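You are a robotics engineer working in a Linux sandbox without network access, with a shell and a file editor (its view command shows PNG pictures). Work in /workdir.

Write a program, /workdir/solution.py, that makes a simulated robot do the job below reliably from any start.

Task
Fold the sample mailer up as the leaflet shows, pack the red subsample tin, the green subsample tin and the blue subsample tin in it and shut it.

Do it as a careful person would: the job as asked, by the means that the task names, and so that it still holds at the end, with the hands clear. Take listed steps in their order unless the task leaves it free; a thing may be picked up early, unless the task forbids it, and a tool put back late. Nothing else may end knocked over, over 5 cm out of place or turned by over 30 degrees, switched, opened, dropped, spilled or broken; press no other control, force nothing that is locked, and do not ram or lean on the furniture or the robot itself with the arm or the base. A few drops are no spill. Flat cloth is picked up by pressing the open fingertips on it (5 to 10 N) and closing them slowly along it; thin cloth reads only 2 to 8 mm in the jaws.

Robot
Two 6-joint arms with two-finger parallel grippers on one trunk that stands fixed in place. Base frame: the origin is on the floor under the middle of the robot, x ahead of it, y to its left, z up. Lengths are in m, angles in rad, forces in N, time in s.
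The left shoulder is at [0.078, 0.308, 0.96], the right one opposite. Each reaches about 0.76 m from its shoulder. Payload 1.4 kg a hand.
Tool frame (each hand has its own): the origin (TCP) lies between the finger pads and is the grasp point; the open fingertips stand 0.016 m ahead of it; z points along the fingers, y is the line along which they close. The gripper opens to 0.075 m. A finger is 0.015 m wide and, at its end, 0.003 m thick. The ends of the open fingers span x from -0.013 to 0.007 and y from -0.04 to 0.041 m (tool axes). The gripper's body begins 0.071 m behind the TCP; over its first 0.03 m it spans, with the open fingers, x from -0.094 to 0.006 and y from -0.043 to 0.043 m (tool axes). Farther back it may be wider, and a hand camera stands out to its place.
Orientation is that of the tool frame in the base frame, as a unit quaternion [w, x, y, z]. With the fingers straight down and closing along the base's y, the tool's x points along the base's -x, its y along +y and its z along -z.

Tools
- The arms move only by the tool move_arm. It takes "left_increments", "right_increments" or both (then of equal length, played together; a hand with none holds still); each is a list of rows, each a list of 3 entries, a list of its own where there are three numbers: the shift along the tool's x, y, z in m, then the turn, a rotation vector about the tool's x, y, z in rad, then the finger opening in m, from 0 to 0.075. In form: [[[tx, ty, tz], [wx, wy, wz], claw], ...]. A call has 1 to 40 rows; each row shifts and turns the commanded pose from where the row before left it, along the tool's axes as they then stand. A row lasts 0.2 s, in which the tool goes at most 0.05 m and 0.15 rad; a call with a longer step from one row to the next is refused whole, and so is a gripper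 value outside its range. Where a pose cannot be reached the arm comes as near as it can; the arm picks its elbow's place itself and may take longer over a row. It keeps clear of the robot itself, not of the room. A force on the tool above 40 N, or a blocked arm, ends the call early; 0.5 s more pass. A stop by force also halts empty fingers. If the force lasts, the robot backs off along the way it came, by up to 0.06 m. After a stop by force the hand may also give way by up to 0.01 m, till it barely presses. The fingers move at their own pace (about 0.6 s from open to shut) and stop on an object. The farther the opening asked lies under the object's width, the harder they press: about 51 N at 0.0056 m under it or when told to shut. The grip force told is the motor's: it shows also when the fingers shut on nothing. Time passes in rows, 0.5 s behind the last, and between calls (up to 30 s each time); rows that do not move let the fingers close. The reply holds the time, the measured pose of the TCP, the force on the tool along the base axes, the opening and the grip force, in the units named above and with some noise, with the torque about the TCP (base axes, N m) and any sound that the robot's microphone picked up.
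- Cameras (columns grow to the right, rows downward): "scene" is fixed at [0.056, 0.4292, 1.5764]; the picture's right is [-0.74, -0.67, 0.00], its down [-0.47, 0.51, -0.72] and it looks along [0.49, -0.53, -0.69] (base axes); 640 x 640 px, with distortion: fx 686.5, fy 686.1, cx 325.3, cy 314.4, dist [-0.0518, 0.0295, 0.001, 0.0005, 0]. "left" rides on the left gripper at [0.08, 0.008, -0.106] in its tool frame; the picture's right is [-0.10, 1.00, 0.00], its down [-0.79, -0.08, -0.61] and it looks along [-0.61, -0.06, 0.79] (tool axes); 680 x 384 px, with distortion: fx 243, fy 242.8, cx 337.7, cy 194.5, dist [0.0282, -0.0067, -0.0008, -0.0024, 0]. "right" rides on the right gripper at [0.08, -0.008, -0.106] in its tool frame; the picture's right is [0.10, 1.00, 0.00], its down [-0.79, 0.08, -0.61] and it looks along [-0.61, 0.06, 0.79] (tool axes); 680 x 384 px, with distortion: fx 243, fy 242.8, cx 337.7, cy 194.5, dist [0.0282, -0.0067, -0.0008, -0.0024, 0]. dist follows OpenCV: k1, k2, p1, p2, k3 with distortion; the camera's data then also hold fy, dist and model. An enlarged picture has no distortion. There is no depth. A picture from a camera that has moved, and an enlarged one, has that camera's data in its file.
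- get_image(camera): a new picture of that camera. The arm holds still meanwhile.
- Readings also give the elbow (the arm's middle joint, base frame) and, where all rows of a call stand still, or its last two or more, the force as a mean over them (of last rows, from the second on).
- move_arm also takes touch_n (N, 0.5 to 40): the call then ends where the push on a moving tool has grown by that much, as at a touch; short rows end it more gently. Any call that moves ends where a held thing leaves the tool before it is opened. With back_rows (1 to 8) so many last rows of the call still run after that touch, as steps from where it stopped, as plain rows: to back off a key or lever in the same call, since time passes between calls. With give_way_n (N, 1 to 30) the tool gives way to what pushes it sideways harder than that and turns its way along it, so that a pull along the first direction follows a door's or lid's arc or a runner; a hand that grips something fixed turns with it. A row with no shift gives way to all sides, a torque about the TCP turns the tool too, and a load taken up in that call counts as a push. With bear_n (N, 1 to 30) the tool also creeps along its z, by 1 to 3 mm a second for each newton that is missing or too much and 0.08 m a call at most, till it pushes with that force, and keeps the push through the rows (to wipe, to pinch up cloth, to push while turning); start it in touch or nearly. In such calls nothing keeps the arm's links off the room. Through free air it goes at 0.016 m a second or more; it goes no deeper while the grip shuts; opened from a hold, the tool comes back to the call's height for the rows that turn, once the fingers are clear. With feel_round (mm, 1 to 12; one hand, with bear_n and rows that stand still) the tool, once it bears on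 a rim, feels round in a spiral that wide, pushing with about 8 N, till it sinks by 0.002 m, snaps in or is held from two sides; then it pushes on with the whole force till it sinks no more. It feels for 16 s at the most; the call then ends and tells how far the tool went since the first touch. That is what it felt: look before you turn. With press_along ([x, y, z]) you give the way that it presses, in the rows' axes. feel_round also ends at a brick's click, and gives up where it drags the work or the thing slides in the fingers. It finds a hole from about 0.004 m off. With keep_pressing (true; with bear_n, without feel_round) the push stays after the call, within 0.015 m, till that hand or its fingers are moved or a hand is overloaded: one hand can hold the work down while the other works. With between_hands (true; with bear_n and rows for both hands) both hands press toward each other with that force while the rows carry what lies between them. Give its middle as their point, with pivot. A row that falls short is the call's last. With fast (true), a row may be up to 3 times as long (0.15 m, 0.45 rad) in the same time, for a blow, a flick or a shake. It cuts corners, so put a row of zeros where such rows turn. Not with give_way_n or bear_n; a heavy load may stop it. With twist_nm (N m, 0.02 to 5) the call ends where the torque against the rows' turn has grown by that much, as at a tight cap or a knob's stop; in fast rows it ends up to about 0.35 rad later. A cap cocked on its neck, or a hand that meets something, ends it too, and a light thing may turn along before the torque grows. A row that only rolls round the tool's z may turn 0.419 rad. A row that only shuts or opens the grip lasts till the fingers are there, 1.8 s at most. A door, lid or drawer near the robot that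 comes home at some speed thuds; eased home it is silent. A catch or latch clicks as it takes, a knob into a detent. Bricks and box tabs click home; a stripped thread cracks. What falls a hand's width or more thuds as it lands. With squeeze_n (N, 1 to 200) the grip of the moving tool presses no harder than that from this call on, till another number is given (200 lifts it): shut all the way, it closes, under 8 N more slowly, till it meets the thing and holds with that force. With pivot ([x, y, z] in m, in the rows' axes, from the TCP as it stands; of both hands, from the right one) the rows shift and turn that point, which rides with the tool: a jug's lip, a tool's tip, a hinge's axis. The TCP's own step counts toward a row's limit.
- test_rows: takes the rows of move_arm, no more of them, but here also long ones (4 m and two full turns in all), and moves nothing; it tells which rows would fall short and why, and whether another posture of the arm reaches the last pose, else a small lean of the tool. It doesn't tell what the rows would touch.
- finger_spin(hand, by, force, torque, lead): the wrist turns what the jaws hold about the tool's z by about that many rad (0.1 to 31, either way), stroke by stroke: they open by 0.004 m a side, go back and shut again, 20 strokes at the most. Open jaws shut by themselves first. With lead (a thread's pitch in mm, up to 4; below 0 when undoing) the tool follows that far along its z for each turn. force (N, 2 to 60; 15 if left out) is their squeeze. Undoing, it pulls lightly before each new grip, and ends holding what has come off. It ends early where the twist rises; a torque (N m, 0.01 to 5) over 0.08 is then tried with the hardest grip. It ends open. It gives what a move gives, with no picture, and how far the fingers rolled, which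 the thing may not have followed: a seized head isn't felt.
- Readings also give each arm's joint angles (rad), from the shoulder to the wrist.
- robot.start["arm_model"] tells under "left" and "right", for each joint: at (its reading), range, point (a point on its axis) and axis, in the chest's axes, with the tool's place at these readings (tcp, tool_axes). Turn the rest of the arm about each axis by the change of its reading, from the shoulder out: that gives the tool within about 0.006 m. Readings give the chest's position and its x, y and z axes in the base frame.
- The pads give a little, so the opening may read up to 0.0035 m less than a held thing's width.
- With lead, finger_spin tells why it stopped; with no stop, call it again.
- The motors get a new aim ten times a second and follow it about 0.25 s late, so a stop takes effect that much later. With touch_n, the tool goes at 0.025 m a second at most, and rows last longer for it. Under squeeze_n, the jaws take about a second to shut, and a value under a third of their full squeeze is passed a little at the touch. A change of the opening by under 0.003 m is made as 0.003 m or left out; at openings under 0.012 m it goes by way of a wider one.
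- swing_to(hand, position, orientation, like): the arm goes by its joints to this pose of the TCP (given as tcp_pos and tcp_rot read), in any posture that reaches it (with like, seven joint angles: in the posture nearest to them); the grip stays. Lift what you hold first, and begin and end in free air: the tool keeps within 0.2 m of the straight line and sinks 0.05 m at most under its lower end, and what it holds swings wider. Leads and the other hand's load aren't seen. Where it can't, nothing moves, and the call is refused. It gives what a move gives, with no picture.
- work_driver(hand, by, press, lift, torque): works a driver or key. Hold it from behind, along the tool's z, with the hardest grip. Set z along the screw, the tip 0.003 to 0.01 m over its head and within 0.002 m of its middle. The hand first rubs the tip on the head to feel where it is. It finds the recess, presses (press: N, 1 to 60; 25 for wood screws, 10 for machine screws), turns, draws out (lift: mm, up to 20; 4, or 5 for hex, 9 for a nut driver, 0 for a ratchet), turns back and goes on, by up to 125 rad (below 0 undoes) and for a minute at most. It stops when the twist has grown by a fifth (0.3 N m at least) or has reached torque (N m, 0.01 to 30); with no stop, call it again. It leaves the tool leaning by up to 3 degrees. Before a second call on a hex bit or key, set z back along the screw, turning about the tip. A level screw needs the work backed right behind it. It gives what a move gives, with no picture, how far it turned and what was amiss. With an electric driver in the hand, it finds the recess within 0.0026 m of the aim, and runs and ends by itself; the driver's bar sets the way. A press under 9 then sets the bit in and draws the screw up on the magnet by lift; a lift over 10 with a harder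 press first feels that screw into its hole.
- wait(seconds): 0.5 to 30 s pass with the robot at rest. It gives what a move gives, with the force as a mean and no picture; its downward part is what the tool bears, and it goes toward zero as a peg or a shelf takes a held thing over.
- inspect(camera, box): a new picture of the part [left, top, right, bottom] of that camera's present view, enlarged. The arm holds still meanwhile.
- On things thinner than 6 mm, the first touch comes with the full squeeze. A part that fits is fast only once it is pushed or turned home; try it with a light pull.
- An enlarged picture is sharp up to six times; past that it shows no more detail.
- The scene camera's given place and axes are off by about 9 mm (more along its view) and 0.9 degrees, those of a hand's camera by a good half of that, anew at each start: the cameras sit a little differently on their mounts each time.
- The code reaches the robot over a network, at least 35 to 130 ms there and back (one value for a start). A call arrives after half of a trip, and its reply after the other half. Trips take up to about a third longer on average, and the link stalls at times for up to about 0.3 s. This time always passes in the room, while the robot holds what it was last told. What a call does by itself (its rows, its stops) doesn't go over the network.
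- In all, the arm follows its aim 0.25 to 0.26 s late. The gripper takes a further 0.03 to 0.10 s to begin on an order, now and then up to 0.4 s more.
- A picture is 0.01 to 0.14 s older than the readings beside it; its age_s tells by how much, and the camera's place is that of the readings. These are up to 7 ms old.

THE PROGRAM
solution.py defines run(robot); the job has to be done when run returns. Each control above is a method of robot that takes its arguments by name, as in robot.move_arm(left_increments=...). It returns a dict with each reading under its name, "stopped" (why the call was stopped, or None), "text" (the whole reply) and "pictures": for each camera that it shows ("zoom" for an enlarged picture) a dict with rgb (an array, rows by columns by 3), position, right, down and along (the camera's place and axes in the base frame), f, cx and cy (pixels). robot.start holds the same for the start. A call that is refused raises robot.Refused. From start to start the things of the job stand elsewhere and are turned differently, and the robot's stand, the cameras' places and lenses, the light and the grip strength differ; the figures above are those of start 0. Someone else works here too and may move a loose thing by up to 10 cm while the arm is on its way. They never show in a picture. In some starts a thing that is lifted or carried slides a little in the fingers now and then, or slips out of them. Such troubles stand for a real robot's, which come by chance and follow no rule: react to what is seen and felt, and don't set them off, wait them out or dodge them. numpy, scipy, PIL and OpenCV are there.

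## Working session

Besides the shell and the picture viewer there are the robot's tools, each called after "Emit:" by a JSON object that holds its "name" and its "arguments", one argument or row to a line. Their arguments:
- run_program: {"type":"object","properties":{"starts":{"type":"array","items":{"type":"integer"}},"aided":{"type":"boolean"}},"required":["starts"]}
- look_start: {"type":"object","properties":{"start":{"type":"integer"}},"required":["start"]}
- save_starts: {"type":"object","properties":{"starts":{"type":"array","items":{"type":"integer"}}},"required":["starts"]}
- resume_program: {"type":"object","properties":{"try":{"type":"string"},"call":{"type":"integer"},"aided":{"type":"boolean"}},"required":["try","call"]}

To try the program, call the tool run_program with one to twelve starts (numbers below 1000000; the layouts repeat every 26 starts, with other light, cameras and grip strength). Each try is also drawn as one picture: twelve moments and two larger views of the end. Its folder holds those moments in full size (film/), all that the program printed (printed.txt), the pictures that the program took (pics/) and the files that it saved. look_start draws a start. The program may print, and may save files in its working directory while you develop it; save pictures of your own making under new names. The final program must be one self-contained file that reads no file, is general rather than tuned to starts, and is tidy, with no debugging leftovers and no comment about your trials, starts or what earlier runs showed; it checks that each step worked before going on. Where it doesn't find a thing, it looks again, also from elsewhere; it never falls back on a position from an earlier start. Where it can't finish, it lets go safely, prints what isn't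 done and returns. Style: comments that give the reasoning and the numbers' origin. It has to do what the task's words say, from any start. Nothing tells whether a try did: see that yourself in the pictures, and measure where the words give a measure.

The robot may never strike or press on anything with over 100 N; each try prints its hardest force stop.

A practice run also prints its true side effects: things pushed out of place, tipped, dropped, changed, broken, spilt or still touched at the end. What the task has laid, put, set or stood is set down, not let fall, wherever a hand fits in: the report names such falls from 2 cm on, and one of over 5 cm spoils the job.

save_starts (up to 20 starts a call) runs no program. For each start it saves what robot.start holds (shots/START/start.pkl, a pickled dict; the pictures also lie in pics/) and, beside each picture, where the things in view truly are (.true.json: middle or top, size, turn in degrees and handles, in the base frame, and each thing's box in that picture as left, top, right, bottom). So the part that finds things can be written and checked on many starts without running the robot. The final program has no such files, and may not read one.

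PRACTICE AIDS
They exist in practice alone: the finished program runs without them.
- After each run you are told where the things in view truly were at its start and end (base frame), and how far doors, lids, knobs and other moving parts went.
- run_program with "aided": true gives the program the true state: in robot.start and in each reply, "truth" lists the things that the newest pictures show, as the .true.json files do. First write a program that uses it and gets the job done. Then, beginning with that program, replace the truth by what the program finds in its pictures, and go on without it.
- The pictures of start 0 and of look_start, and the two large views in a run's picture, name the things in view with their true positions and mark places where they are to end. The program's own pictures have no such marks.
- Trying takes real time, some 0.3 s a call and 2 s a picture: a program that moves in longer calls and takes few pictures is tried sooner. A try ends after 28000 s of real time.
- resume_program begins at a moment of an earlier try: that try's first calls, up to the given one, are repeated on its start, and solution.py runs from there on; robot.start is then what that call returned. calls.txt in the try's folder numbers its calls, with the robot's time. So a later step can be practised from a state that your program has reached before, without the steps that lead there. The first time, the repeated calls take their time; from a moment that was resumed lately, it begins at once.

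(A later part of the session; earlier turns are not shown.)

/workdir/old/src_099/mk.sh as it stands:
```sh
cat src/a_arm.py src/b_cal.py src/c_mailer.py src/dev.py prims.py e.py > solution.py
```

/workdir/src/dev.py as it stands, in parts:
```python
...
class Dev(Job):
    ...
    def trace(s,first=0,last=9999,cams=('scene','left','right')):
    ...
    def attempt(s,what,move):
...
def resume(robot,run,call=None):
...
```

```bash
cd /workdir; cat src/dev.py; cat src/c_mailer.py; cat mk.sh last.sh
```

```text
import pickle, json, os, glob, time, traceback, sys
MOCK=os.getcwd().startswith('/tmp/mock')
def log(*a):
    with open('log.txt','a') as f: print(*a,file=f)
def things(rep):
    t=rep.get('truth') or []
    return t if isinstance(t, list) else t['things']
SHORT={'fw':'front','bw':'back','l':'lid','tf':'tuck'}
for _h in HANDS: SHORT.update({_h[0]+k:_h+' '+v for k,v in dict(fe='front ear',be='back ear',ow='outer',wt='top',iw='inner',lw='wing').items()})
LONG={v:k for k,v in SHORT.items()}
def truth_mailer(ts):
    T={t['name']:t for t in ts}
    if 'sample mailer' not in T: return None
    t=T['sample mailer']; c=np.array(t['centre']); yaw=t['yaw']; ys=[]
    for n,x in T.items():
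        if n.endswith(('outer wall','front wall','back wall')):
            a=x['axis']; ys.append(math.degrees(math.atan2(a[1],a[0])))
    if ys: yaw=yaw+np.clip(np.mean([(y-yaw+45)%90-45 for y in ys]),-.5,.5)
    c[2]=TABLE
    return c,yaw,t.get('tilt') or 0
def truth_angles(ts): return {SHORT[''.join(w[0] for w in t['name'].split()[2:])]:t['now'] for t in ts if 'now' in t and t['name'].startswith('sample mailer')}
class Counter:
    LIM=32
    def __init__(s,robot,n=0): s._r=robot; s.n=n; s.start=robot.start; s.Refused=robot.Refused; s.shots=[]; s.pics=0; s.last=robot.start; s.clock=0
    def __getattr__(s,name):
        f=getattr(s._r,name)
        def call(**kw):
            s.n+=1; r=s.last=f(**kw); s.clock=r.get('time',s.clock)
            if name=='wait' and 'steady_sight' in [f.name for f in traceback.extract_stack()]: log('   sway')
            if name in('inspect','get_image'): s.shots=s.shots[-1:]+[r]; s.pics+=1
            if r.get('heard'): log('  SOUND',s.n,str(r['heard'])[:60])
            if r.get('stopped'): log('  STOP',s.n,r['stopped'].replace('stopped in ','').replace('the force on the tool passed its limit','force')[:45])
            for h in HANDS:
                F=np.array(r.get(h+'_ft_force',[0]))
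                if name=='move_arm' and np.linalg.norm(F)>Counter.LIM: log('   F',s.n,h[0],np.round(F).astype(int))
            for key in r:
                if "out of reach" in key: log("  FAR",s.n,key[:200],str(r[key])[:200])
                if not key.startswith(("left","right","stopped","text","time","chest","heard","truth","pictures","arm_model","taken","stops so far")) and "times;" not in key: log("  KEY",s.n,key[:60],str(r[key])[:100])
            return r
        return call
class Halt(Exception): pass
EDGES=[.385,.34,.29,.29,.24,.29,.335,.29,.29,.34,.29,.29,.24,.24,.34,.29,.29,.39,.29,.29,.245,.295,.24,.24,.34,.34]
MOVES=[]
_send=Rig.send; _move=Rig.move
def _logged(self,paths,**kw):
    q0={h:self.arms[h].q.copy() for h in paths}; r=_move(self,paths,**kw)
    if not MOCK:
        st=[f.name for f in traceback.extract_stack()][-3:-1]
        for h in paths:
            A=self.arms[h]; MOVES.append(dict(h=h,call=self.robot.n,by=st,kw=kw,q0=q0[h],q=A.q,err=A.q_read-A.q,lead=A.lead,play=A.play,tip=A.tip-A.aim.tip,push=A.aim.push,extra=A.extra,stop=r,at=A.aim.tip,F=A.force))
    return r
Rig.move=_logged
class Dev(Job):
    STRICT=False; VISION=False
    def setup(s):
        s.data=[]; s.shift=(np.zeros(3),np.zeros(3),0.0); s.stage=0; s.what=''; s.said={}; s.saves=0
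        ts=things(s.robot.start); s.n=s.layout=None; s.aided=bool(ts)
        if ts:
            c=truth_mailer(ts)[0]
            s.layout=min(range(26),key=lambda n:np.linalg.norm(np.array(json.load(open(f'/workdir/shots/{n}/pics/000_scene.true.json'))['things'][0]['centre'])-c))
            tins=[np.array(t['centre']) for t in ts if 'tin' in t['name']]; s.true_tins={c:np.r_[p[:2],TABLE] for c,p in zip(COLOURS,tins)}
    def mine(s,p): a,b,d=s.shift; return rot('z',d)@(np.array(p)-a)+b
    def true_now(s,views,guess):
        ts=[t for v in views for t in v.truth]; tm=truth_mailer(ts); ang=truth_angles(ts)
        m=Mailer(s.mine(tm[0]),tm[1]+s.shift[2],{**guess.angles,**ang}) if tm else guess.folded(ang)
        if 'back' not in ang and 'lid' in ang:
            t=next(t for t in ts if t['name']=='sample mailer lid'); p=m.flat('base',s.mine(t['pivot']))
            ang['back']=math.degrees(math.atan2(p[2],p[1]-51.5)); m=m.folded(ang)
        return m,ang,tm
    def record(s,kind,views,**kw):
        if MOCK: return
        s.data.append(dict(kind=kind,what=s.what,call=s.robot.n,views=[(v.index,v.place,v.axes) for v in views],hands={h:(A.tip,A.axes,A.width) for h,A in s.arms.items()},holder=s.holder,latched=set(s.latched),**kw)); pickle.dump(s.data,open('data.pkl','wb'))
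    def see(s,hand,points=None):
        x=super().see(hand,points); x.view.index=s.robot.pics-1; x.view.truth=things(s.robot.last); x.evidence.hand=hand; return x
    def measure(s,guess,expected):
        if MOCK:
            s.robot.pics+=2
            class F: x=0; mailer=lambda x:guess
            return F
        t=time.time(); n=s.robot.n; fit=super().measure(guess,expected); m=fit.mailer(fit.x); views=[x.view for x in fit.evidence]; pack=lambda m:(m.centre,m.yaw,m.angles); ag=fit.agreement(); bad=''
        if s.aided:
            T,ang,tm=s.true_now(views,m); s.record('look',views,guess=pack(guess),expected=expected,truth=pack(T),seen=list(ang),posed=tm is not None,tilt=tm and tm[2])
            p=T.flat('base',m.centre); bad=' '.join(f'{LONG[k]}!{v:.0f}' for k,v in ang.items() if abs(v-m.angles[k])>7 and k in fit.names)+(f' !{p[0]:.0f},{p[1]:.0f}' if np.abs(p[:2]).max()>4.5 else '')+(f" t{tm[2]}" if tm and tm[2] and tm[2]>2 else '')
        else: s.record('look',views,guess=pack(guess),expected=expected,truth=pack(m),seen=[],posed=False,tilt=0)
        h=s.flat_home if s.stage<4 and s.flat_home else s.home; d=h.flat('base',m.centre); ch={k:v for k,v in m.angles.items() if abs(v-s.said.get(k,0))>4.5 or k in expected}; s.said.update(ch)
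        log(f"   {s.robot.n} M{d[0]:.0f},{d[1]:.0f},{wrap(m.yaw-h.yaw):.0f}",' '.join(f'{LONG[k]}={v:.0f}' for k,v in ch.items()),bad,f'ag{ag:.2f}'*int(ag<.8),'WIDE'*(s.robot.n>n+2))
        return fit
    def survey(s):
        if not MOCK:
            super().survey(); log(f'   edge {s.edge:.3f} near {1000*(s.home.centre-s.flat_home.centre)[0]:.0f} blank',np.round(s.mailer.centre[:2],2),round(s.mailer.yaw)); return
        T=Mailer(*truth_mailer(things(s.robot.start))[:2]); G=globals(); G['find_flat']=lambda *a:T; G['front_edge']=lambda e:EDGES[s.layout]; super().survey()
    def calibrate(s,count):
        if MOCK:
            for hand,arm in s.arms.items():
                s.rig.travel({OTHER[hand]: Aim([0.32, 0.36 * arm.side, 0.92], DOWN, 0.0)})
                aims=calibration_aims(arm,s.mailer.at(*MIDDLE),count,[],0.06) if s.robot._r.full else []
                if s.robot._r.full and len(aims)<count: print('few aims',hand,len(aims))
                for aim in aims: s.rig.travel({hand:aim})
            s.batches.append(dict(sights=[])); s.stand_back(*HANDS); return
        super().calibrate(count); b=s.batches[-1]; txt=''
        if s.aided:
            tm=truth_mailer([t for x in b['sights'] for t in x.view.truth]); s.shift=(tm[0],b['centre'],wrap(b['yaw']-tm[1])); txt=f"{np.round((b['centre']-tm[0])[:2]*1000)} {s.shift[2]:.1f}"
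        log('   cal',txt,len(b['sights']),'/',2*count+4,'miss',f"{max(x.miss for x in b['sights']):.1f}")
        s.record('cal',[x.view for x in b['sights']],truth=(b['centre'],b['yaw']))
    def bare(s,spot,radius):
        return spot[0]+radius<{13:.645,20:.665,4:.685,12:.68,22:.67,23:.68}.get(s.layout,1) if MOCK else super().bare(spot,radius)
    def find_tins(s,colours=COLOURS):
        if MOCK: s.stand_back(*HANDS); s.tins={**s.true_tins,**s.tins}; return
        n=s.robot.n; old=dict(s.tins); super().find_tins(colours)
        log(f'   tins({s.robot.n-n})',*[c[0]+(str(np.round((s.tins[c]-old[c])[:2]*1000).astype(int)) if c in old else str(np.round(s.tins[c][:2],2))) for c in colours])
    def draw_in(s,colour,hand):
        log('   draw',colour); super().draw_in(colour,hand)
        if MOCK: f=s.arms[hand].foot; p=s.tins[colour]; s.tins[colour]=np.r_[f[:2]+0.635*unit((p-f)[:2]),TABLE]
    def tin_at(s,colour,hand,guess):
        if MOCK: return guess
        p=super().tin_at(colour,hand,guess)
        if p is None: log('   no',colour,s.robot.n)
        return p
    def shot(s,camera):
        v=View(s.robot.get_image(camera=camera)['pictures'][camera]); v.truth=things(s.robot.last); return v
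    def peek(s,camera='scene'):
        s.mailer=s.true_now([s.shot(camera)],s.mailer)[0]; return s.mailer
    def trace(s,first=0,last=9999,cams=('scene','left','right')):
        move=s.rig.move; s.count=0; s.tm=s.mailer
        def traced(paths,**kw):
            r=move(paths,**kw); s.count+=1
            if first<=s.count<=last:
                m,ang,tm=s.true_now([s.shot(c) for c in cams],s.tm); d=s.mailer.flat('base',m.centre); ch={k:v for k,v in ang.items() if abs(v-s.tm.angles[k])>1.5}; s.tm=m
                log(f"#{s.count} L{traceback.extract_stack()[-2].name[:5]}",*[h[0]+str(np.round(s.mailer.axes.T@(s.arms[h].tip-s.arms[h].aim.tip)*1000).astype(int)).replace('  ',' ') for h in paths],f"M{d[0]:.0f},{d[1]:.0f},{wrap(m.yaw-s.mailer.yaw):.0f}"+(f" t{tm[2]}" if tm and tm[2] else ''),' '.join(f'{LONG[k]}={v:.0f}' for k,v in ch.items()))
            return r
        s.rig.move=traced; return s
    def save(s):
        if MOCK: return ''
        s.saves+=1; d={k:v for k,v in vars(s).items() if k not in('robot','rig','arms','data','batches','tm','overview')}
        for k in('home','flat_home','mailer'): d[k]=d[k] and (d[k].centre,d[k].yaw,d[k].angles)
        if s.overview and not os.path.exists('overview.pkl'): pickle.dump(([(x.view.picture,x.view.place,x.view.axes,x.free,x.hand) for x in s.overview[0]],(s.overview[1].centre,s.overview[1].yaw)),open('overview.pkl','wb'))
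        d['batches']=[dict(b,sights=[{**{k:v for k,v in vars(x).items() if k not in('arm','view','evidence')},'hand':x.arm.hand} for x in b['sights']]) for b in s.batches]
        pickle.dump(dict(job=d,calls=s.robot.n,clicks=s.rig.clicks,start={k:v for k,v in s.robot.start.items()},arms={h:{**vars(A),'aim':vars(A.aim)} for h,A in s.arms.items()}) if s.saves==1 or 1 else 0,open(f'state_{s.robot.n}.pkl','wb'))
    def attempt(s,what,move):
        s.save(); s.what=what; log(f"{s.robot.n} {what}")
        if MOCK: print(what) if s.robot._r.verbose else None
        try: move()
        except Trouble as e:
            where=[f.name for f in traceback.extract_tb(e.__traceback__)][2:]
            log('  TROUBLE',s.robot.n,str(e)[:45],'/'.join(where))
            if MOCK: raise
            if s.STRICT:
                s.edge and s.look(stay=HANDS); raise Halt
            s.recover()
    def go(s,last=99):
        t=time.time()
        try:
            for s.stage,steps in list(enumerate(s.stages()))[s.stage:last+1]: s.work_through(steps)
            s.save(); log('DONE')
        except Halt: pass
        except Trouble as e:
            log('GIVEN UP',e)
            if MOCK: raise
        except Exception:
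            log('CRASH',repr(sys.exc_info()[1])[:200],[(f.name,f.lineno) for f in traceback.extract_tb(sys.exc_info()[2])[-3:]])
            if MOCK: raise
        pickle.dump(MOVES,open('moves.pkl','wb'))
        log('calls',s.robot.n,'pics',s.robot.pics,'time',round(s.robot.clock),'real',round(time.time()-t))
def begin(robot):
    Counter.now=Counter(robot); job=Dev(Counter.now); job.setup(); return job
def resume(robot,run,call=None):
    fs=glob.glob(f'/workdir/runs/{run}*/state_{call or "*"}.pkl')
    ds=(pickle.load(open(f,'rb')) for f in fs); here=np.r_[robot.start['left_tcp_pos'],robot.start['right_tcp_pos']]
    d=min(ds,key=lambda d:np.linalg.norm(np.r_[d['arms']['left']['read_pose'][0],d['arms']['right']['read_pose'][0]]-here))
    Counter.now=r=Counter(robot,d['calls']); r.start=d['start']; s=Dev(r); s.data=[]; vars(s).update(d['job']); s.rig.clicks=d['clicks']
    for k in('home','flat_home','mailer'): setattr(s,k,getattr(s,k) and Mailer(*getattr(s,k)))
    for h,v in d['arms'].items(): vars(s.arms[h]).update(v); s.arms[h].aim=Aim(**v['aim'])
    for b in s.batches:
        for i,x in enumerate(b['sights']):
            y=b['sights'][i]=Sight.__new__(Sight); vars(y).update(x); y.arm=s.arms[x['hand']]; y.view=View(d['start']['pictures']['left'])
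    s.aided=bool(things(robot.start)); s.grey=d['job'].get('grey',s.grey)
    for f in glob.glob(f'/workdir/runs/{run}*/overview.pkl')[:1]: s.overview=load_overview(f,s.grey)
    return s
def load_overview(f,grey):
    xs,b=pickle.load(open(f,'rb')); E=[]
    for pic,place,axes,free,hand in xs:
        V=View(pic); V.place,V.axes=place,axes; E.append(Evidence(V,grey[hand],[])); E[-1].free=free; E[-1].hand=hand
    return E,Mailer(*b)


# ---------------------------------------------------------------- the mailer

def mirrored(half):
    return half + [(-u, v) for u, v in reversed(half)]


EAR = [(90, 54.5), (132.5, 54.5), (136.7, 58.5), (136.7, 91.5), (112.5, 105.7), (90, 107.3)]

# The blank as measured flat (mm): u runs along the front wall, v toward the lid.
# Each panel: its parent, the way it extends from its crease, the crease's place that way, its outline.
PANELS = {
    "base": (None, (0, 0), 0, mirrored([(93.2, -51.5), (93.2, 51.5)])),
    "front": ("base", (0, -1), 51.5, mirrored([(90, -109.3), (90, -51.5)])),
    "back": ("base", (0, 1), 51.5, mirrored([(90, 51.5), (90, 109.4)])),
    "lid": ("back", (0, 1), 109.4, mirrored([(81.7, 109.4), (81.7, 209.2)])),
    "tuck": ("lid", (0, 1), 209.2, mirrored([(76.7, 209.2), (76.7, 238), (73.8, 249), (65.7, 257), (55, 260)])),
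}
for _hand, _side in (("right", 1), ("left", -1)):
    for _name, _parent, _crease, _outline in (
            ("front ear", "front", 90, [(u, -v) for u, v in reversed(EAR)]),
            ("back ear", "back", 90, EAR),
            ("outer", "base", 93.2, [(93.2, -51.5), (101, -52.7), (151.3, -52.7), (151.3, 52.7), (101, 52.7), (93.2, 51.5)]),
            ("top", f"{_hand} outer", 151.3, [(151.3, -48.5), (158, -48.3), (158, 48.3), (151.3, 48.5)]),
            ("inner", f"{_hand} top", 158, [(158, -48.3), (213.7, -46), (213.7, 46), (158, 48.3)]),
            ("wing", "lid", 81.7, [(81.7, 111.5), (92, 114), (106.4, 123.6), (115.4, 132.1), (130.2, 154.2),
                                   (130.2, 185.7), (81.7, 202)])):
        PANELS[f"{_hand} {_name}"] = (_parent, (_side, 0), _crease, [(_side * u, v) for u, v in _outline[::_side]])


MIDDLE = np.array([0, 48, 0])       # the flat blank turns in the least room about this point (mm)


def within(outline, points, margin=0.0):
    """Which points (mm) lie in a convex, anticlockwise outline, at least margin from its edge."""
    corners = np.array(outline, float)
    along = unit(np.roll(corners, -1, 0) - corners)
    offset = points[..., None, :2] - corners
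    return (along[:, 0] * offset[..., 1] - along[:, 1] * offset[..., 0]).min(-1) > margin


class Mailer:
    """The mailer's pose on the table and the angle of each crease (degrees, 0 is flat)."""

    def __init__(self, centre, yaw, angles=()):
        self.centre, self.yaw = np.array(centre, float), yaw
        self.angles = {**dict.fromkeys(PANELS, 0.0), **dict(angles)}
        self.axes = rot("z", yaw)
        self.frames = {}

    def folded(self, angles):
        return Mailer(self.centre, self.yaw, {**self.angles, **angles})

    def placed(self, other):
        """The same folds where the other one stands."""
        return Mailer(other.centre, other.yaw, self.angles)

    def toward(self, other, share):
        """Part of the way to another pose, turning about the flat blank's middle."""
        yaw = self.yaw + share * wrap(other.yaw - self.yaw)
        middle = self.at(*MIDDLE) + share * (other.at(*MIDDLE) - self.at(*MIDDLE))
        return Mailer(middle - rot("z", yaw) @ MIDDLE / 1000, yaw, self.angles)

    def corners(self):
        return np.array([self.on(name, *corner) for name in PANELS for corner in PANELS[name][3]])

    def rolled(self, hand):
        """The angle through which a side's inner wall has gone in all."""
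        return sum(self.angles[f"{hand} {part}"] for part in ("outer", "top", "inner"))

    def at(self, u, v, z):
        """A point given in mm from the middle of the base, z from the table."""
        return self.centre + self.axes @ [u, v, z] / 1000

    def frame(self, name):
        """Axes and origin that take a panel's flat coordinates to where it now is."""
        if name not in self.frames:
            parent, way, crease, _ = PANELS[name]
            if parent is None:
                self.frames[name] = self.axes, self.centre + UP * CARD / 2
            else:
                axes, origin = self.frame(parent)
                way = np.array([*way, 0.0])
                fold = rot(np.cross(way, UP), self.angles[name])
                self.frames[name] = axes @ fold, origin + axes @ (way - fold @ way) * crease / 1000
        return self.frames[name]

    def on(self, name, u, v, z=0.0):
        """A point of a panel; z (mm) counts from the card's middle toward the box's inside."""
        axes, origin = self.frame(name)
        return origin + axes @ [u, v, z] / 1000

    def flat(self, name, points):
        """Points in a panel's flat coordinates (mm)."""
        axes, origin = self.frame(name)
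        return (points - origin) @ axes * 1000

    def normal(self, name):
        """The way in which a panel folds further."""
        return self.frame(name)[0][:, 2]

    def hand(self, spin=0, lean_u=0, lean_v=0):
        """Tool axes. Unspun, the camera is toward the front wall and the jaws close along u;
        spun by 90 it is toward +u. The hand's body then leans toward +u and toward +v."""
        return self.axes @ rot("x", -lean_v) @ rot("y", lean_u) @ rot("z", spin + 90) @ DOWN


def finger_edges(opening=0.0, length=50):
    """Points on the outer edges of both fingers, from the point between the tips, in tool axes (m)."""
    back = np.arange(0, length + 1, 1.0)
    thick = np.interp(back, (0, 20, 40, 55), (2.5, 7, 12.5, 22)) + opening * 500
    wide = np.interp(back, (0, 40, 60), (-6, -40, -94))
    return np.concatenate([np.c_[x + 0 * back, side * thick, -back] for x in (6, wide) for side in (1, -1)]) / 1000


def touching(mailer, name, u, v, axes, force=0.0, drag=(0, 0), also=()):
    """The aim at which shut fingers, their tip behind (u, v), just bear on a panel's outer face."""
    frame = mailer.frame(name)[0]
    tip = mailer.on(name, u, v)
    points = mailer.flat(name, tip + finger_edges() @ axes.T)
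    over = np.any([within(PANELS[panel][3], points) for panel in (name, *also)], 0)
    return Aim(tip - frame[:, 2] * (points[over, 2].max() / 1000 + CARD / 2), axes, 0.0, frame @ [*drag, force])
cat src/a_arm.py src/b_cal.py src/c_mailer.py src/d_see.py src/e_hands.py src/f_job.py src/dev.py e.py > solution.py
# last.sh [run] : compact logs
n=${1:-$(ls -d runs/* | sort | tail -1 | cut -d_ -f1 | cut -d/ -f2)}; for d in runs/${n}_*; do echo "== $d"; cat $d/log.txt 2>/dev/null | tr '\n' '~' | sed 's/~   */ | /g; s/a held thing[^|~]*/held-left/g' | tr '~' '\n' | cut -c1-${2:-330} | tail -${3:-100}; done
```

View /workdir/runs/116_start3/film.png

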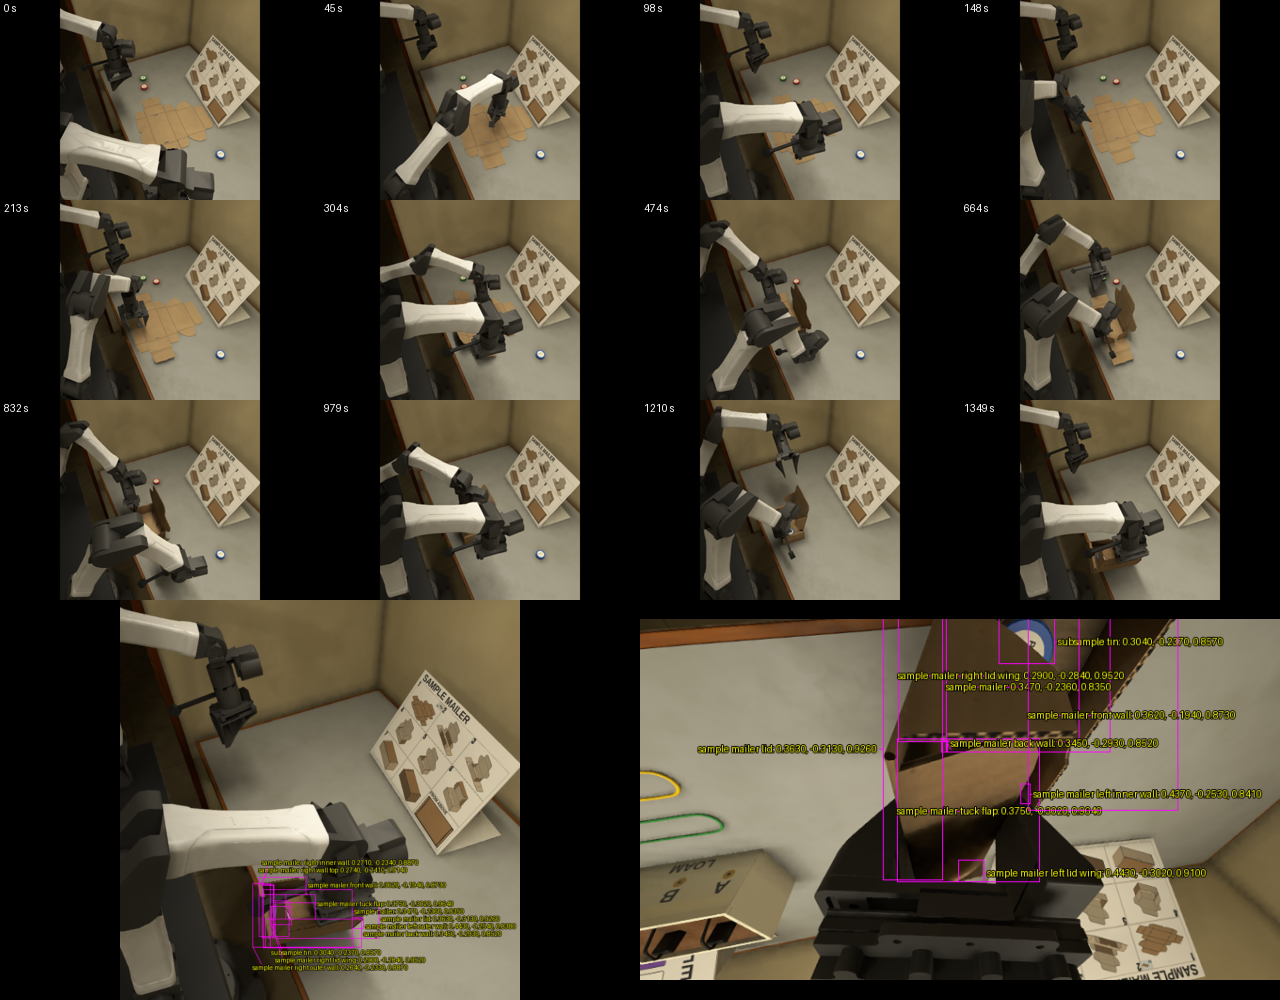

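```bash
cd /workdir; grep -n "^def " prims.py | tr '\n' ' '; ls old | tr '\n' ' '; sh last.sh 116 330 4 | tail -22
```

```text
1:def pry(x,jobs,end=22,squeeze=12,down=18,start=-2.3,gap=67): 17:def hold(x,hand,u,v,lu,lv,F=20,w=0,spin=None,above=50): 22:def fork(m,ax,depth,force,u=65,opening=0.04): 26:def tilted(m,th): 29:def lift_base(x): 43:def wing_sweep(x,top=163): 67:def back_press(x,Wd,top=163): 79:def poke_back(x,hand,top=97): 87:def front_sweep(x,top=104): 106:def ear(x,hand,wall,top=138,r=32): 125:def ears(x,hand,top=138): 131:def unhold(x,hand,up=70): 133:def jaw(m,s,point,lean,opening,finger,push=(0,0,0),lv=0): 136:def side(x,hand,V=-18,LV=-27,skip=False): 167:def hold_wall(x,hand,F=18,to=88,u=62,lean=28): 176:def let_go(x,hand): 180:def latch(x,hand,V=-18,LV=-27,h=14,sq=30): 198:def tin(x,hand,at,u,v=0): 223:def lid_back(x,hand,top=56): 232:def wing(x,hand,P=12,top=163): 251:def wing_crack(x,hand,top=98,sw=20): 263:def tuck_crack(x,hand,top=96,lat=50,U=45): 273:def shut(x,hand,B=120,r=31,U=0,lat=20,skip=False): base_v1.py fit1.py fit2.py fit3.py geo.py handview.py kin.py prims_041.py prims_046.py prims_055.py prims_056.py prims_099.py rect.py src_099 t1.py == runs/116_start14
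455 raise the right side wall | 475 M-7,-5,0 row=-2 rwt=6 riw=20  ag0.79 
475 raise the right side wall | 495 M-8,-5,0 row=-2 rwt=6 riw=20  ag0.78 
GIVEN UP cannot raise the right side wall
calls 495 pics 110 time 921 real 772
== runs/116_start17
771 shut the lid | 798 M5,1,0 l=18 tf=100    | TROUBLE 798 the tuck flap did not bend far enough shut | 806 M6,1,1 l=3 tf=58   WIDE
806 shut the lid | 831 M5,1,0 l=18 tf=115    | STOP 845 row 7 (right hand): the held thing left the t | TROUBLE 849 the mailer is not seen shut/look/measure/measure | STOP 856 row 3 (right hand): the held thing left the t
GIVEN UP the mailer is not seen
calls 860 pics 209 time 1508 real 1387
== runs/116_start3
638 fold the tuck flap | 650 M6,-8,-0 l=-10 tf=50  ag0.75 
650 shut the lid | 656 M8,-4,-0   ag0.80  | 676 M8,-4,-0 l=16 tf=125  ag0.79  | TROUBLE 694 the mailer is not seen shut/look/measure/measure
GIVEN UP the mailer is not seen
calls 698 pics 170 time 1312 real 1358
```

```bash
cd /workdir; sed -n 263,320p prims.py; python3 pic.py 116_start3 676 640; cat pic.py
```

```text
def tuck_crack(x,hand,top=96,lat=50,U=45):
    g=x.g; arm=g.arms[hand]; s=arm.side; other=HANDS[s<0]; m=x.model(); l0=m.angles['lid']; b0=m.angles['tuck']
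    def Pn(b,lid,w=0,r=22,off=0):
        a=m.folded({'tuck':b,'lid':lid}); p=Aim(a.on('tuck',s*U,209.2+r),rot(m.axes[:,0],b+lid+off)@m.hand(s*90,s*lat),w)
        chk(b,a,**{hand[0].upper():p,other[0].upper():g.arms[other].aim}); return p
    off=max(0,6-b0-l0); p=Pn(b0,l0,0.056,off=off); out=p.but(tip=p.tip-0.065*p.axes[:,2])
    g.travel({hand:out.but(tip=out.tip+0.03*s*m.axes[:,0])}); g.move({hand:[out,p]}); g.move({hand:Pn(b0+off,l0,0.012)}); g.jaws(hand,0,4,squeeze_n=200); x.look2('pinched',hand)
    g.move({hand:[Pn(b,min(l0,76-b)) for b in np.linspace(b0+off,top,7)[1:]]},swing=0.08); x.robot.wait(seconds=4); x.look2('top',hand)
    g.move({hand:[Pn(b,l0) for b in (top-20,top-42)]}); g.jaws(hand,0.04,2); p=Pn(top-42,l0,0.04); g.move({hand:p.but(tip=p.tip-0.07*p.axes[:,2])}); x.look2('rest',hand)
    if MOCK: x.ang['tf']=50
def shut(x,hand,B=120,r=31,U=0,lat=20,skip=False):
    g=x.g; arm=g.arms[hand]; s=arm.side; other=HANDS[s<0]; m=x.model(); l0=m.angles['lid']; b0=m.angles['tuck']; now={'l':4,'tf':B}; V=m.axes[:,1]
    def look(t,least=0):
        q=x.zoom(x.W(0,0,70),0.3); q2=x.robot.inspect(camera=hand,box=[120,0,560,300]); a={}
        for rep in (q,q2):
            if not MOCK: a.update({''.join(w[0] for w in t['name'].split()[2:]):t['now'] for t in things(rep) if 'now' in t})
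        log(x.show(t),'|',' '.join(f"{k}={a[k]:.0f}" for k in ('l','tf') if k in a),angles(q).split(' t')[0]); now.update(a)
        if now['tf']<least: raise Trouble('tuck')
    def axes(th): return rot(m.axes[:,0],th)@m.hand(s*90,s*lat)
    def K(l,b,th,w,F=0,gap=0,tilt=0):
        a=m.folded({'lid':l,'tuck':b}); ax=axes(th); back=ax[:,1]*np.sign(ax[:,1]@m.axes[:,1]); p=a.on('tuck',s*U,209.2+r,-1.4-gap)
        q=Aim(p+back*w/2,ax,w,-F*rot(m.axes[:,0],tilt)@UP); chk(f'K{l}',a,**{hand[0].upper():q,other[0].upper():g.arms[other].aim}); return q
    def A(b):
        return K(np.interp(b,(b0,70,90,105,125),(l0,-5,-1,1,4)),b,np.interp(b,(b0,90),(14,3)),0.046,np.interp(b,(b0,100),(0.3,3.8)))
    if not skip:
        p=K(l0,b0,14,0.046,0,8); q=p.but(tip=p.tip+0.025*UP); g.travel({hand:q.but(tip=q.tip+s*0.15*m.axes[:,0]-0.02*m.axes[:,1])}); g.move({hand:[q,p]}); g.settle(hand); look('at')
        for bs in ((65,80),(90,100),(108,116),(B,)):
            g.follow(hand,[A(b) for b in bs],most=2.5,within=0.003,step=0.006); look(f'bent {bs[-1]}',bs[-1]-20)
        x.save('t')
    def Fence(u,gap,F=0,z=36):
        p=Aim(m.at(-s*u,58.9+gap,z),rot(UP,s*np.interp(u,(60,120),(0,15)))@m.hand(0,-s*58),0,-F*V); chk('F',m.folded({'lid':6,'tuck':116}),**{hand[0].upper():arm.aim,other[0].upper():p}); return p
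    g.move({other:g.arms[other].aim.but(tip=m.at(-s*190,20,130))}); g.travel({other:Fence(150,12,z=70)}); g.move({other:[Fence(110,12,z=50),Fence(60,8,z=40),Fence(12,7)]}); g.move({other:[Fence(12,0),Fence(12,0,0.8)]},step=0.003); look('fence')
    x.save('t2')
    for ls in ((12,20),(27,34),(42,50),(57,62),(69,)):
        g.move({hand:[K(l,B,max(2,l-30),0.039,4.2,tilt=l*0.8) for l in ls],other:Fence(12,0,np.interp(ls[-1],(30,60),(0.8,2)))},step=0.005); look(str(ls[-1]),95)
    x.save('u')
    def D(l,th,w,F,d=70):
        a=m.folded({'lid':l}); ax=axes(th); back=ax[:,1]*np.sign(ax[:,1]@m.axes[:,1])
        return Aim(a.on('lid',s*U,109.4+d,-1.4)-back*w/2,ax,w,-F*UP)
    g.move({hand:[D(71,25,0.042,2),D(73,12,0.045,2),D(75,5,0.048,2)],other:[Fence(12,0,0.5),Fence(12,6)]},step=0.006); look('up')
    g.move({other:[Fence(60,8,z=40),Fence(110,12,z=50),Fence(150,12,z=70)]}); g.travel({other:Aim(x.W(-s*175,-10,150),rot(UP,6*s)@m.hand(-s*90,-s*68),0.075)}); x.save('w')
    g.move({hand:[D(80,5,0.048,3),D(90,5,0.048,5),D(92,5,0.048,8)]},step=0.005); look('down'); x.robot.wait(seconds=12)
    p=D(90,5,0.048,0); g.move({hand:[p,p.but(tip=p.tip+0.01*UP),p.but(tip=p.tip+0.06*UP)]},step=0.01); look('free'); x.robot.wait(seconds=20); look('later')
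"""python3 pic.py run call[,call..] [width] : pictures of the looks that ended at these calls"""
import sys,glob,pickle
from PIL import Image,ImageDraw
d=glob.glob('runs/'+sys.argv[1]+'*')[0]; D=pickle.load(open(d+'/data.pkl','rb')); W=int(sys.argv[3]) if len(sys.argv)>3 else 600
fs=sorted((f for f in glob.glob(d+'/pics/*.png') if not f.split('/')[-1].startswith('000_')),key=lambda p:int(p.split('/')[-1].split('_')[0]))
rows=[]
for c in map(int,sys.argv[2].split(',')):
    e=min(D,key=lambda e:abs(e['call']-c)); ix=[v[0] for v in e['views']][:3]
    if ix[-1]+1<len(fs) and 'scene' in fs[ix[-1]+1]: ix.append(ix[-1]+1)
    row=[]
    for i in ix:
        im=Image.open(fs[i]).convert('RGB')
        if 'scene' in fs[i]: im=im.crop((130,230,530,456))
        im=im.resize((W,W*384//680),Image.LANCZOS).point(lambda v:int(255*(v/255)**0.8)); ImageDraw.Draw(im).text((4,4),f"{e['call']} {e['what']}",fill=(255,255,0)); row.append(im)
    rows.append(row)
M=Image.new('RGB',(W*max(map(len,rows)),W*384//680*len(rows)))
for j,r in enumerate(rows):
    for i,im in enumerate(r): M.paste(im,(i*W,j*(W*384//680)))
M.save('v/m.png')
```

View /workdir/v/m.png

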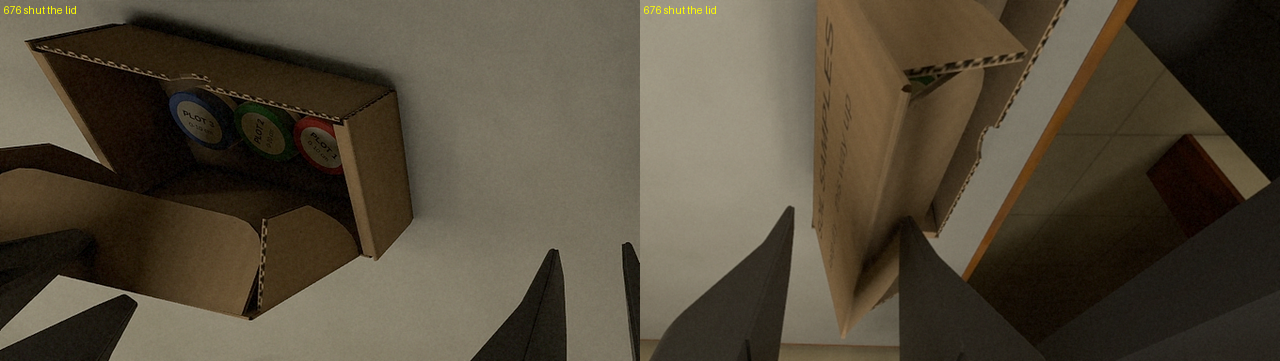

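```bash
cd /workdir; cat > e.py <<'E'
def run(robot):
    j=resume(robot,'116_start3',650); j.STRICT=True; j.trace(5,99,('left','right')); j.attempt('shut',j.shut)
E
sh mk.sh; cat mont.py
```

```text
import sys,glob
from PIL import Image, ImageDraw
d=sorted(glob.glob('runs/*'))[-1]
pat=sys.argv[1] if len(sys.argv)>1 else '*zoom'
cols=int(sys.argv[2]) if len(sys.argv)>2 else 4
sz=int(sys.argv[3]) if len(sys.argv)>3 else 480
sl=eval('slice('+sys.argv[4]+')') if len(sys.argv)>4 else slice(None)
if len(sys.argv)>5: d=glob.glob('runs/'+sys.argv[5]+'*')[0]
f=sorted(sum([glob.glob(f'{d}/pics/{p}.png') for p in pat.split(',')],[]),key=lambda p:int(p.split('/')[-1].split('_')[0]))
f=[p for p in f if not p.split('/')[-1].startswith('000_')][sl]
ims=[Image.open(p) for p in f]
ims=[i.resize((sz,sz*i.size[1]//i.size[0]),Image.LANCZOS).point(lambda v:int(255*(v/255)**0.75)) for i in ims]
h=max(i.size[1] for i in ims)
W=Image.new('RGB',(cols*sz,h*((len(f)+cols-1)//cols)))
for i,(p,im) in enumerate(zip(f,ims)):
    ImageDraw.Draw(im).text((4,4),p.split('/')[-1],fill=(255,255,0))
    W.paste(im,((i%cols)*sz,(i//cols)*h))
W.save('v/m.png'); print(d,len(f))
```

Emit:
{"name": "resume_program", "arguments": {
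  "try": "116_start3",
  "call": 650,
  "aided": true
}}

```text
start 3: the program crashed; ended at 1357 s after 121 calls; force stops 0; side effects: mailer lid is still touched; mailer flap is still touched; picture: runs/117_start3/film.png
truly, at the start (base frame, m): sample mailer middle [0.466, -0.072, 0.741], turned -98.0 degrees; subsample tin middle [0.501, 0.233, 0.749], turned 121.0 degrees; sample mailer inside top [0.47, -0.072, 0.743], turned -98.0 degrees; subsample tin middle [0.524, 0.308, 0.749], turned -115.0 degrees; subsample tin middle [0.641, -0.327, 0.749], turned -10.0 degrees; sample mailer left front ear middle [0.403, 0.051, 0.741], turned to -0.0 degrees (shut 90.0, open 0.0); sample mailer left inner wall middle [0.492, 0.113, 0.741], turned to -0.0 degrees (shut 90.0, open 0.0); sample mailer left wall top middle [0.487, 0.082, 0.741], turned to -0.0 degrees (shut 90.0, open 0.0); sample mailer left outer wall middle [0.483, 0.05, 0.741], turned to -0.0 degrees (shut 90.0, open 0.0); sample mailer front wall middle [0.387, -0.061, 0.741], turned to 0.0 degrees (shut 90.0, open 0.0); sample mailer left back ear middle [0.56, 0.029, 0.741], turned to 0.0 degrees (shut 90.0, open 0.0); sample mailer right inner wall middle [0.441, -0.256, 0.741], turned to -0.0 degrees (shut 90.0, open 0.0); sample mailer right front ear middle [0.373, -0.172, 0.741], turned to -0.0 degrees (shut 90.0, open 0.0); sample mailer right wall top middle [0.445, -0.225, 0.741], turned to -0.0 degrees (shut 90.0, open 0.0); sample mailer back wall middle [0.546, -0.082, 0.741], turned to -0.0 degrees (shut 90.0, open 0.0); sample mailer right outer wall middle [0.45, -0.193, 0.741], turned to -0.0 degrees (shut 90.0, open 0.0)
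truly, at the end (base frame, m): sample mailer middle [0.347, -0.237, 0.833], turned 173.0 degrees; subsample tin middle [0.304, -0.235, 0.856], turned -22.0 degrees; sample mailer lid middle [0.364, -0.313, 0.925], turned to -1.9 degrees (shut 90.0, open 0.0); sample mailer tuck flap middle [0.375, -0.302, 0.963], turned to 123.6 degrees (shut 90.0, open 0.0); sample mailer right lid wing middle [0.291, -0.284, 0.951], turned to 96.8 degrees (shut 90.0, open 0.0); sample mailer back wall middle [0.345, -0.294, 0.851], turned to 89.6 degrees (shut 90.0, open 0.0); sample mailer left lid wing middle [0.444, -0.302, 0.909], turned to 94.6 degrees (shut 90.0, open 0.0); sample mailer right wall top middle [0.274, -0.24, 0.912], turned to 83.0 degrees (shut 90.0, open 0.0); sample mailer right inner wall middle [0.271, -0.234, 0.885], turned to 96.2 degrees (shut 90.0, open 0.0); sample mailer right outer wall middle [0.264, -0.233, 0.885], turned to 89.5 degrees (shut 90.0, open 0.0); sample mailer front wall middle [0.362, -0.194, 0.87], turned to 89.9 degrees (shut 90.0, open 0.0); sample mailer left inner wall middle [0.437, -0.254, 0.839], turned to 94.6 degrees (shut 90.0, open 0.0); sample mailer left outer wall middle [0.443, -0.254, 0.836], turned to 89.5 degrees (shut 90.0, open 0.0); sample mailer left front ear middle [0.444, -0.225, 0.841], turned to 89.4 degrees (shut 90.0, open 0.0)
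truly, parts that move: sample mailer left front ear turns from 90 (shut) to 0 (open) degrees: -0 at the start, -0 to 136.6 on the way, 89.4 at the end; sample mailer left inner wall turns from 90 (shut) to 0 (open) degrees: -0 at the start, -0 to 112 on the way, 94.6 at the end; sample mailer left wall top turns from 90 (shut) to 0 (open) degrees: -0 at the start, -0.7 to 97.6 on the way, 84.7 at the end; sample mailer left outer wall turns from 90 (shut) to 0 (open) degrees: -0 at the start, -0.2 to 90.5 on the way, 89.5 at the end; sample mailer front wall turns from 90 (shut) to 0 (open) degrees: 0 at the start, 0 to 102.4 on the way, 89.9 at the end; sample mailer left back ear turns from 90 (shut) to 0 (open) degrees: 0 at the start, -32.9 to 130.3 on the way, 89.4 at the end; sample mailer right inner wall turns from 90 (shut) to 0 (open) degrees: -0 at the start, -0 to 112.5 on the way, 96.2 at the end; sample mailer right front ear turns from 90 (shut) to 0 (open) degrees: -0 at the start, -0 to 134.4 on the way, 89.4 at the end
Traceback (most recent call last):
  File "solution.py", line 2261, in attempt
    try: move()
         ~~~~^^
  File "solution.py", line 1757, in shut
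    self.look({"lid": 90, "tuck": 90})
    ~~~~~~~~~^^^^^^^^^^^^^^^^^^^^^^^^^
  File "solution.py", line 1184, in look
    fit = self.measure(self.mailer.folded(dict(expected)), dict(expected))
  File "solution.py", line 2199, in measure
    t=time.time(); n=s.robot.n; fit=super().measure(guess,expected); m=fit.mailer(fit.x); views=[x.view for x in fit.evidence]; pack=lambda m:(m.centre,m.yaw,m.angles); ag=fit.agreement(); bad=''
                                    ~~~~~~~~~~~~~~~^^^^^^^^^^^^^^^^
  File "solution.py", line 1202, in measure
    raise Trouble("the mailer is not seen")
<run_path>.Trouble: the mailer is not seen

During handling of the above exception, another exception occurred:

Traceback (most recent call last):
  File "solution.py", line 2304, in run
    j=resume(robot,'116_start3',650); j.STRICT=True; j.trace(5,99,('left','right')); j.attempt('shut',j.shut)
                                                                                     ~~~~~~~~~^^^^^^^^^^^^^^^
  File "solution.py", line 2267, in attempt
    s.edge and s.look(stay=HANDS); raise Halt
               ~~~~~~^^^^^^^^^^^^
  File "solution.py", line 1184, in look
    fit = self.measure(self.mailer.folded(dict(expected)), dict(expected))
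  File "solution.py", line 2199, in measure
    t=time.time(); n=s.robot.n; fit=super().measure(guess,expected); m=fit.mailer(fit.x); views=[x.view for x in fit.evidence]; pack=lambda m:(m.centre,m.yaw,m.angles); ag=fit.agreement(); bad=''
                                    ~~~~~~~~~~~~~~~^^^^^^^^^^^^^^^^
  File "solution.py", line 1202, in measure
    raise Trouble("the mailer is not seen")
<run_path>.Trouble: the mailer is not seen
```

```bash
cd /workdir; cat runs/117_start3/log.txt; ls runs/117_start3/pics | tr '\n' ' '
```

```text
650 shut
   656 M8,-5,-0    
#5 Ltrave r[ 0 2 -3] M1,-0,0 rbe=89 rfe=89 lwt=85 lfe=89
#6 Lshut r[-1 1 2] M1,-0,0 lbe=89
#7 Lfollo r[ 2 -3 -1] M1,-0,0 tf=62 l=-2 fw=90
#8 Lfollo r[ 2 -3 -1] M1,-0,0 
#9 Lfollo r[ 2 -3 -1] M1,-0,0 
#10 Lfollo r[ 2 0 -1] M1,-0,0 tf=80 l=0
#11 Lfollo r[ 2 -4 -2] M1,-0,0 tf=88 l=5
#12 Lfollo r[ 2 -7 -3] M1,-0,0 
#13 Lfollo r[ 3 -7 -3] M1,-0,0 
#14 Lfollo r[ 3 -6 -4] M1,-0,0 tf=102
#15 Lfollo r[ 2 -5 -4] M1,-0,0 
#16 Lfollo r[ 2 -5 -4] M1,-0,0 
#17 Lfollo r[ 2 -7 -1] M1,-0,0 tf=104 l=9
#18 Lfollo r[ 2 -7 -1] M1,-0,0 
#19 Lfollo r[ 2 -7 -1] M1,-0,0 
#20 Lfollo r[ 2 -7 0] M1,-0,0 tf=112
#21 Lfollo r[ 3 -7 0] M1,-0,0 
#22 Lfollo r[ 2 -7 -1] M1,-0,0 
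#23 Lfollo r[ 3 -7 -1] M1,-0,0 tf=120 l=12
#24 Lfollo r[ 3 -8 -4] M1,-0,0 tf=123
#25 Lfollo r[ 2 -9 -6] M1,-0,0 tf=126
   723 M8,-4,-0 l=15 tf=125  ag0.79 
#26 Ltrave l[-4 -3 -5] M1,-1,0 liw=95
#27 Lshut l[-3 -4 -6] M3,-0,1 l=9
#28 Lshut l[-5 -1 -9] M3,-1,1 
#29 Lshut r[ 5 3 -7] l[-5 -1 -9] M3,-1,1 l=12
#30 Lshut r[ 5 11 -3] l[-5 -2 -9] M3,-1,1 tf=134 l=20
#31 Lshut r[ 4 12 2] l[-4 -3 -8] M2,-3,2 tf=136 l=30
#32 Lshut r[ 3 16 10] l[-4 -7 -7] M2,-6,1 l=32
#33 Lshut r[ 2 14 10] l[-4 -7 -7] M2,-7,1 l=42
#34 Lshut r[-6 32 14] l[-4 -3 -6] M-3,-18,-1 l=19 tf=126
#35 Lshut l[-3 -7 -7] M-3,-18,-1 
#36 Lshut r[-9 34 19] M-5,-23,-2 l=27 tf=134
#37 Lshut r[ 6 2 -8] M9,-63,-1 t4 l=2 tf=118
#38 Ltrave l[-3 -4 1] r[ 5 0 -7] M207,-49,-91 t20 l=-1 tf=122
  TROUBLE 767 the mailer is not seen look/measure/measure
708_zoom.json 708_zoom.png 713_zoom.json 713_zoom.png 714_zoom.json 714_zoom.png 716_left.json 716_left.png 717_right.json 717_right.png 719_left.json 719_left.png 720_right.json 720_right.png 724_left.json 724_left.png 725_right.json 725_right.png 727_left.json 727_left.png 728_right.json 728_right.png 730_left.json 730_left.png 731_right.json 731_right.png 733_left.json 733_left.png 734_right.json 734_right.png 736_left.json 736_left.png 737_right.json 737_right.png 739_left.json 739_left.png 740_right.json 740_right.png 742_left.json 742_left.png 743_right.json 743_right.png 745_left.json 745_left.png 746_right.json 746_right.png 748_left.json 748_left.png 749_right.json 749_right.png 751_left.json 751_left.png 752_right.json 752_right.png 754_left.json 754_left.png 755_right.json 755_right.png 757_left.json 757_left.png 758_right.json 758_right.png 760_left.json 760_left.png 761_right.json 761_right.png 763_left.json 763_left.png 764_right.json 764_right.png 766_left.json 766_left.png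 767_right.json 767_right.png 769_left.json 769_left.png 770_right.json 770_right.png 772_left.json 772_left.png 773_right.json 773_right.png 775_left.json 775_left.png 776_right.json 776_right.png 778_left.json 778_left.png 779_right.json 779_right.png 780_zoom.json 780_zoom.png 781_zoom.json 781_zoom.png 784_left.json 784_left.png 785_right.json 785_right.png 787_left.json 787_left.png 788_right.json 788_right.png 790_left.json 790_left.png 791_right.json 791_right.png 793_left.json 793_left.png 794_right.json 794_right.png 796_left.json 796_left.png 797_right.json 797_right.png 799_left.json 799_left.png 800_right.json 800_right.png 802_left.json 802_left.png 803_right.json 803_right.png 805_left.json 805_left.png 806_right.json 806_right.png 808_left.json 808_left.png 809_right.json 809_right.png 811_left.json 811_left.png 812_right.json 812_right.png 814_left.json 814_left.png 815_right.json 815_right.png 818_left.json 818_left.png 819_right.json 819_right.png 821_left.json 821_left.png 822_right.json 822_right.png 823_zoom.json 823_zoom.png 824_zoom.json 824_zoom.png 825_zoom.json 825_zoom.png 826_zoom.json 826_zoom.png 827_zoom.json 827_zoom.png 829_zoom.json 829_zoom.png 830_zoom.json 830_zoom.png 831_zoom.json 831_zoom.png 
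```

```bash
cd /workdir; python3 mont.py '778_left,779_right,787_left,788_right,793_left,794_right,796_left,797_right,799_left,800_right,802_left,803_right,805_left,806_right,808_left,809_right' 4 400
```

```text
runs/117_start3 16
```

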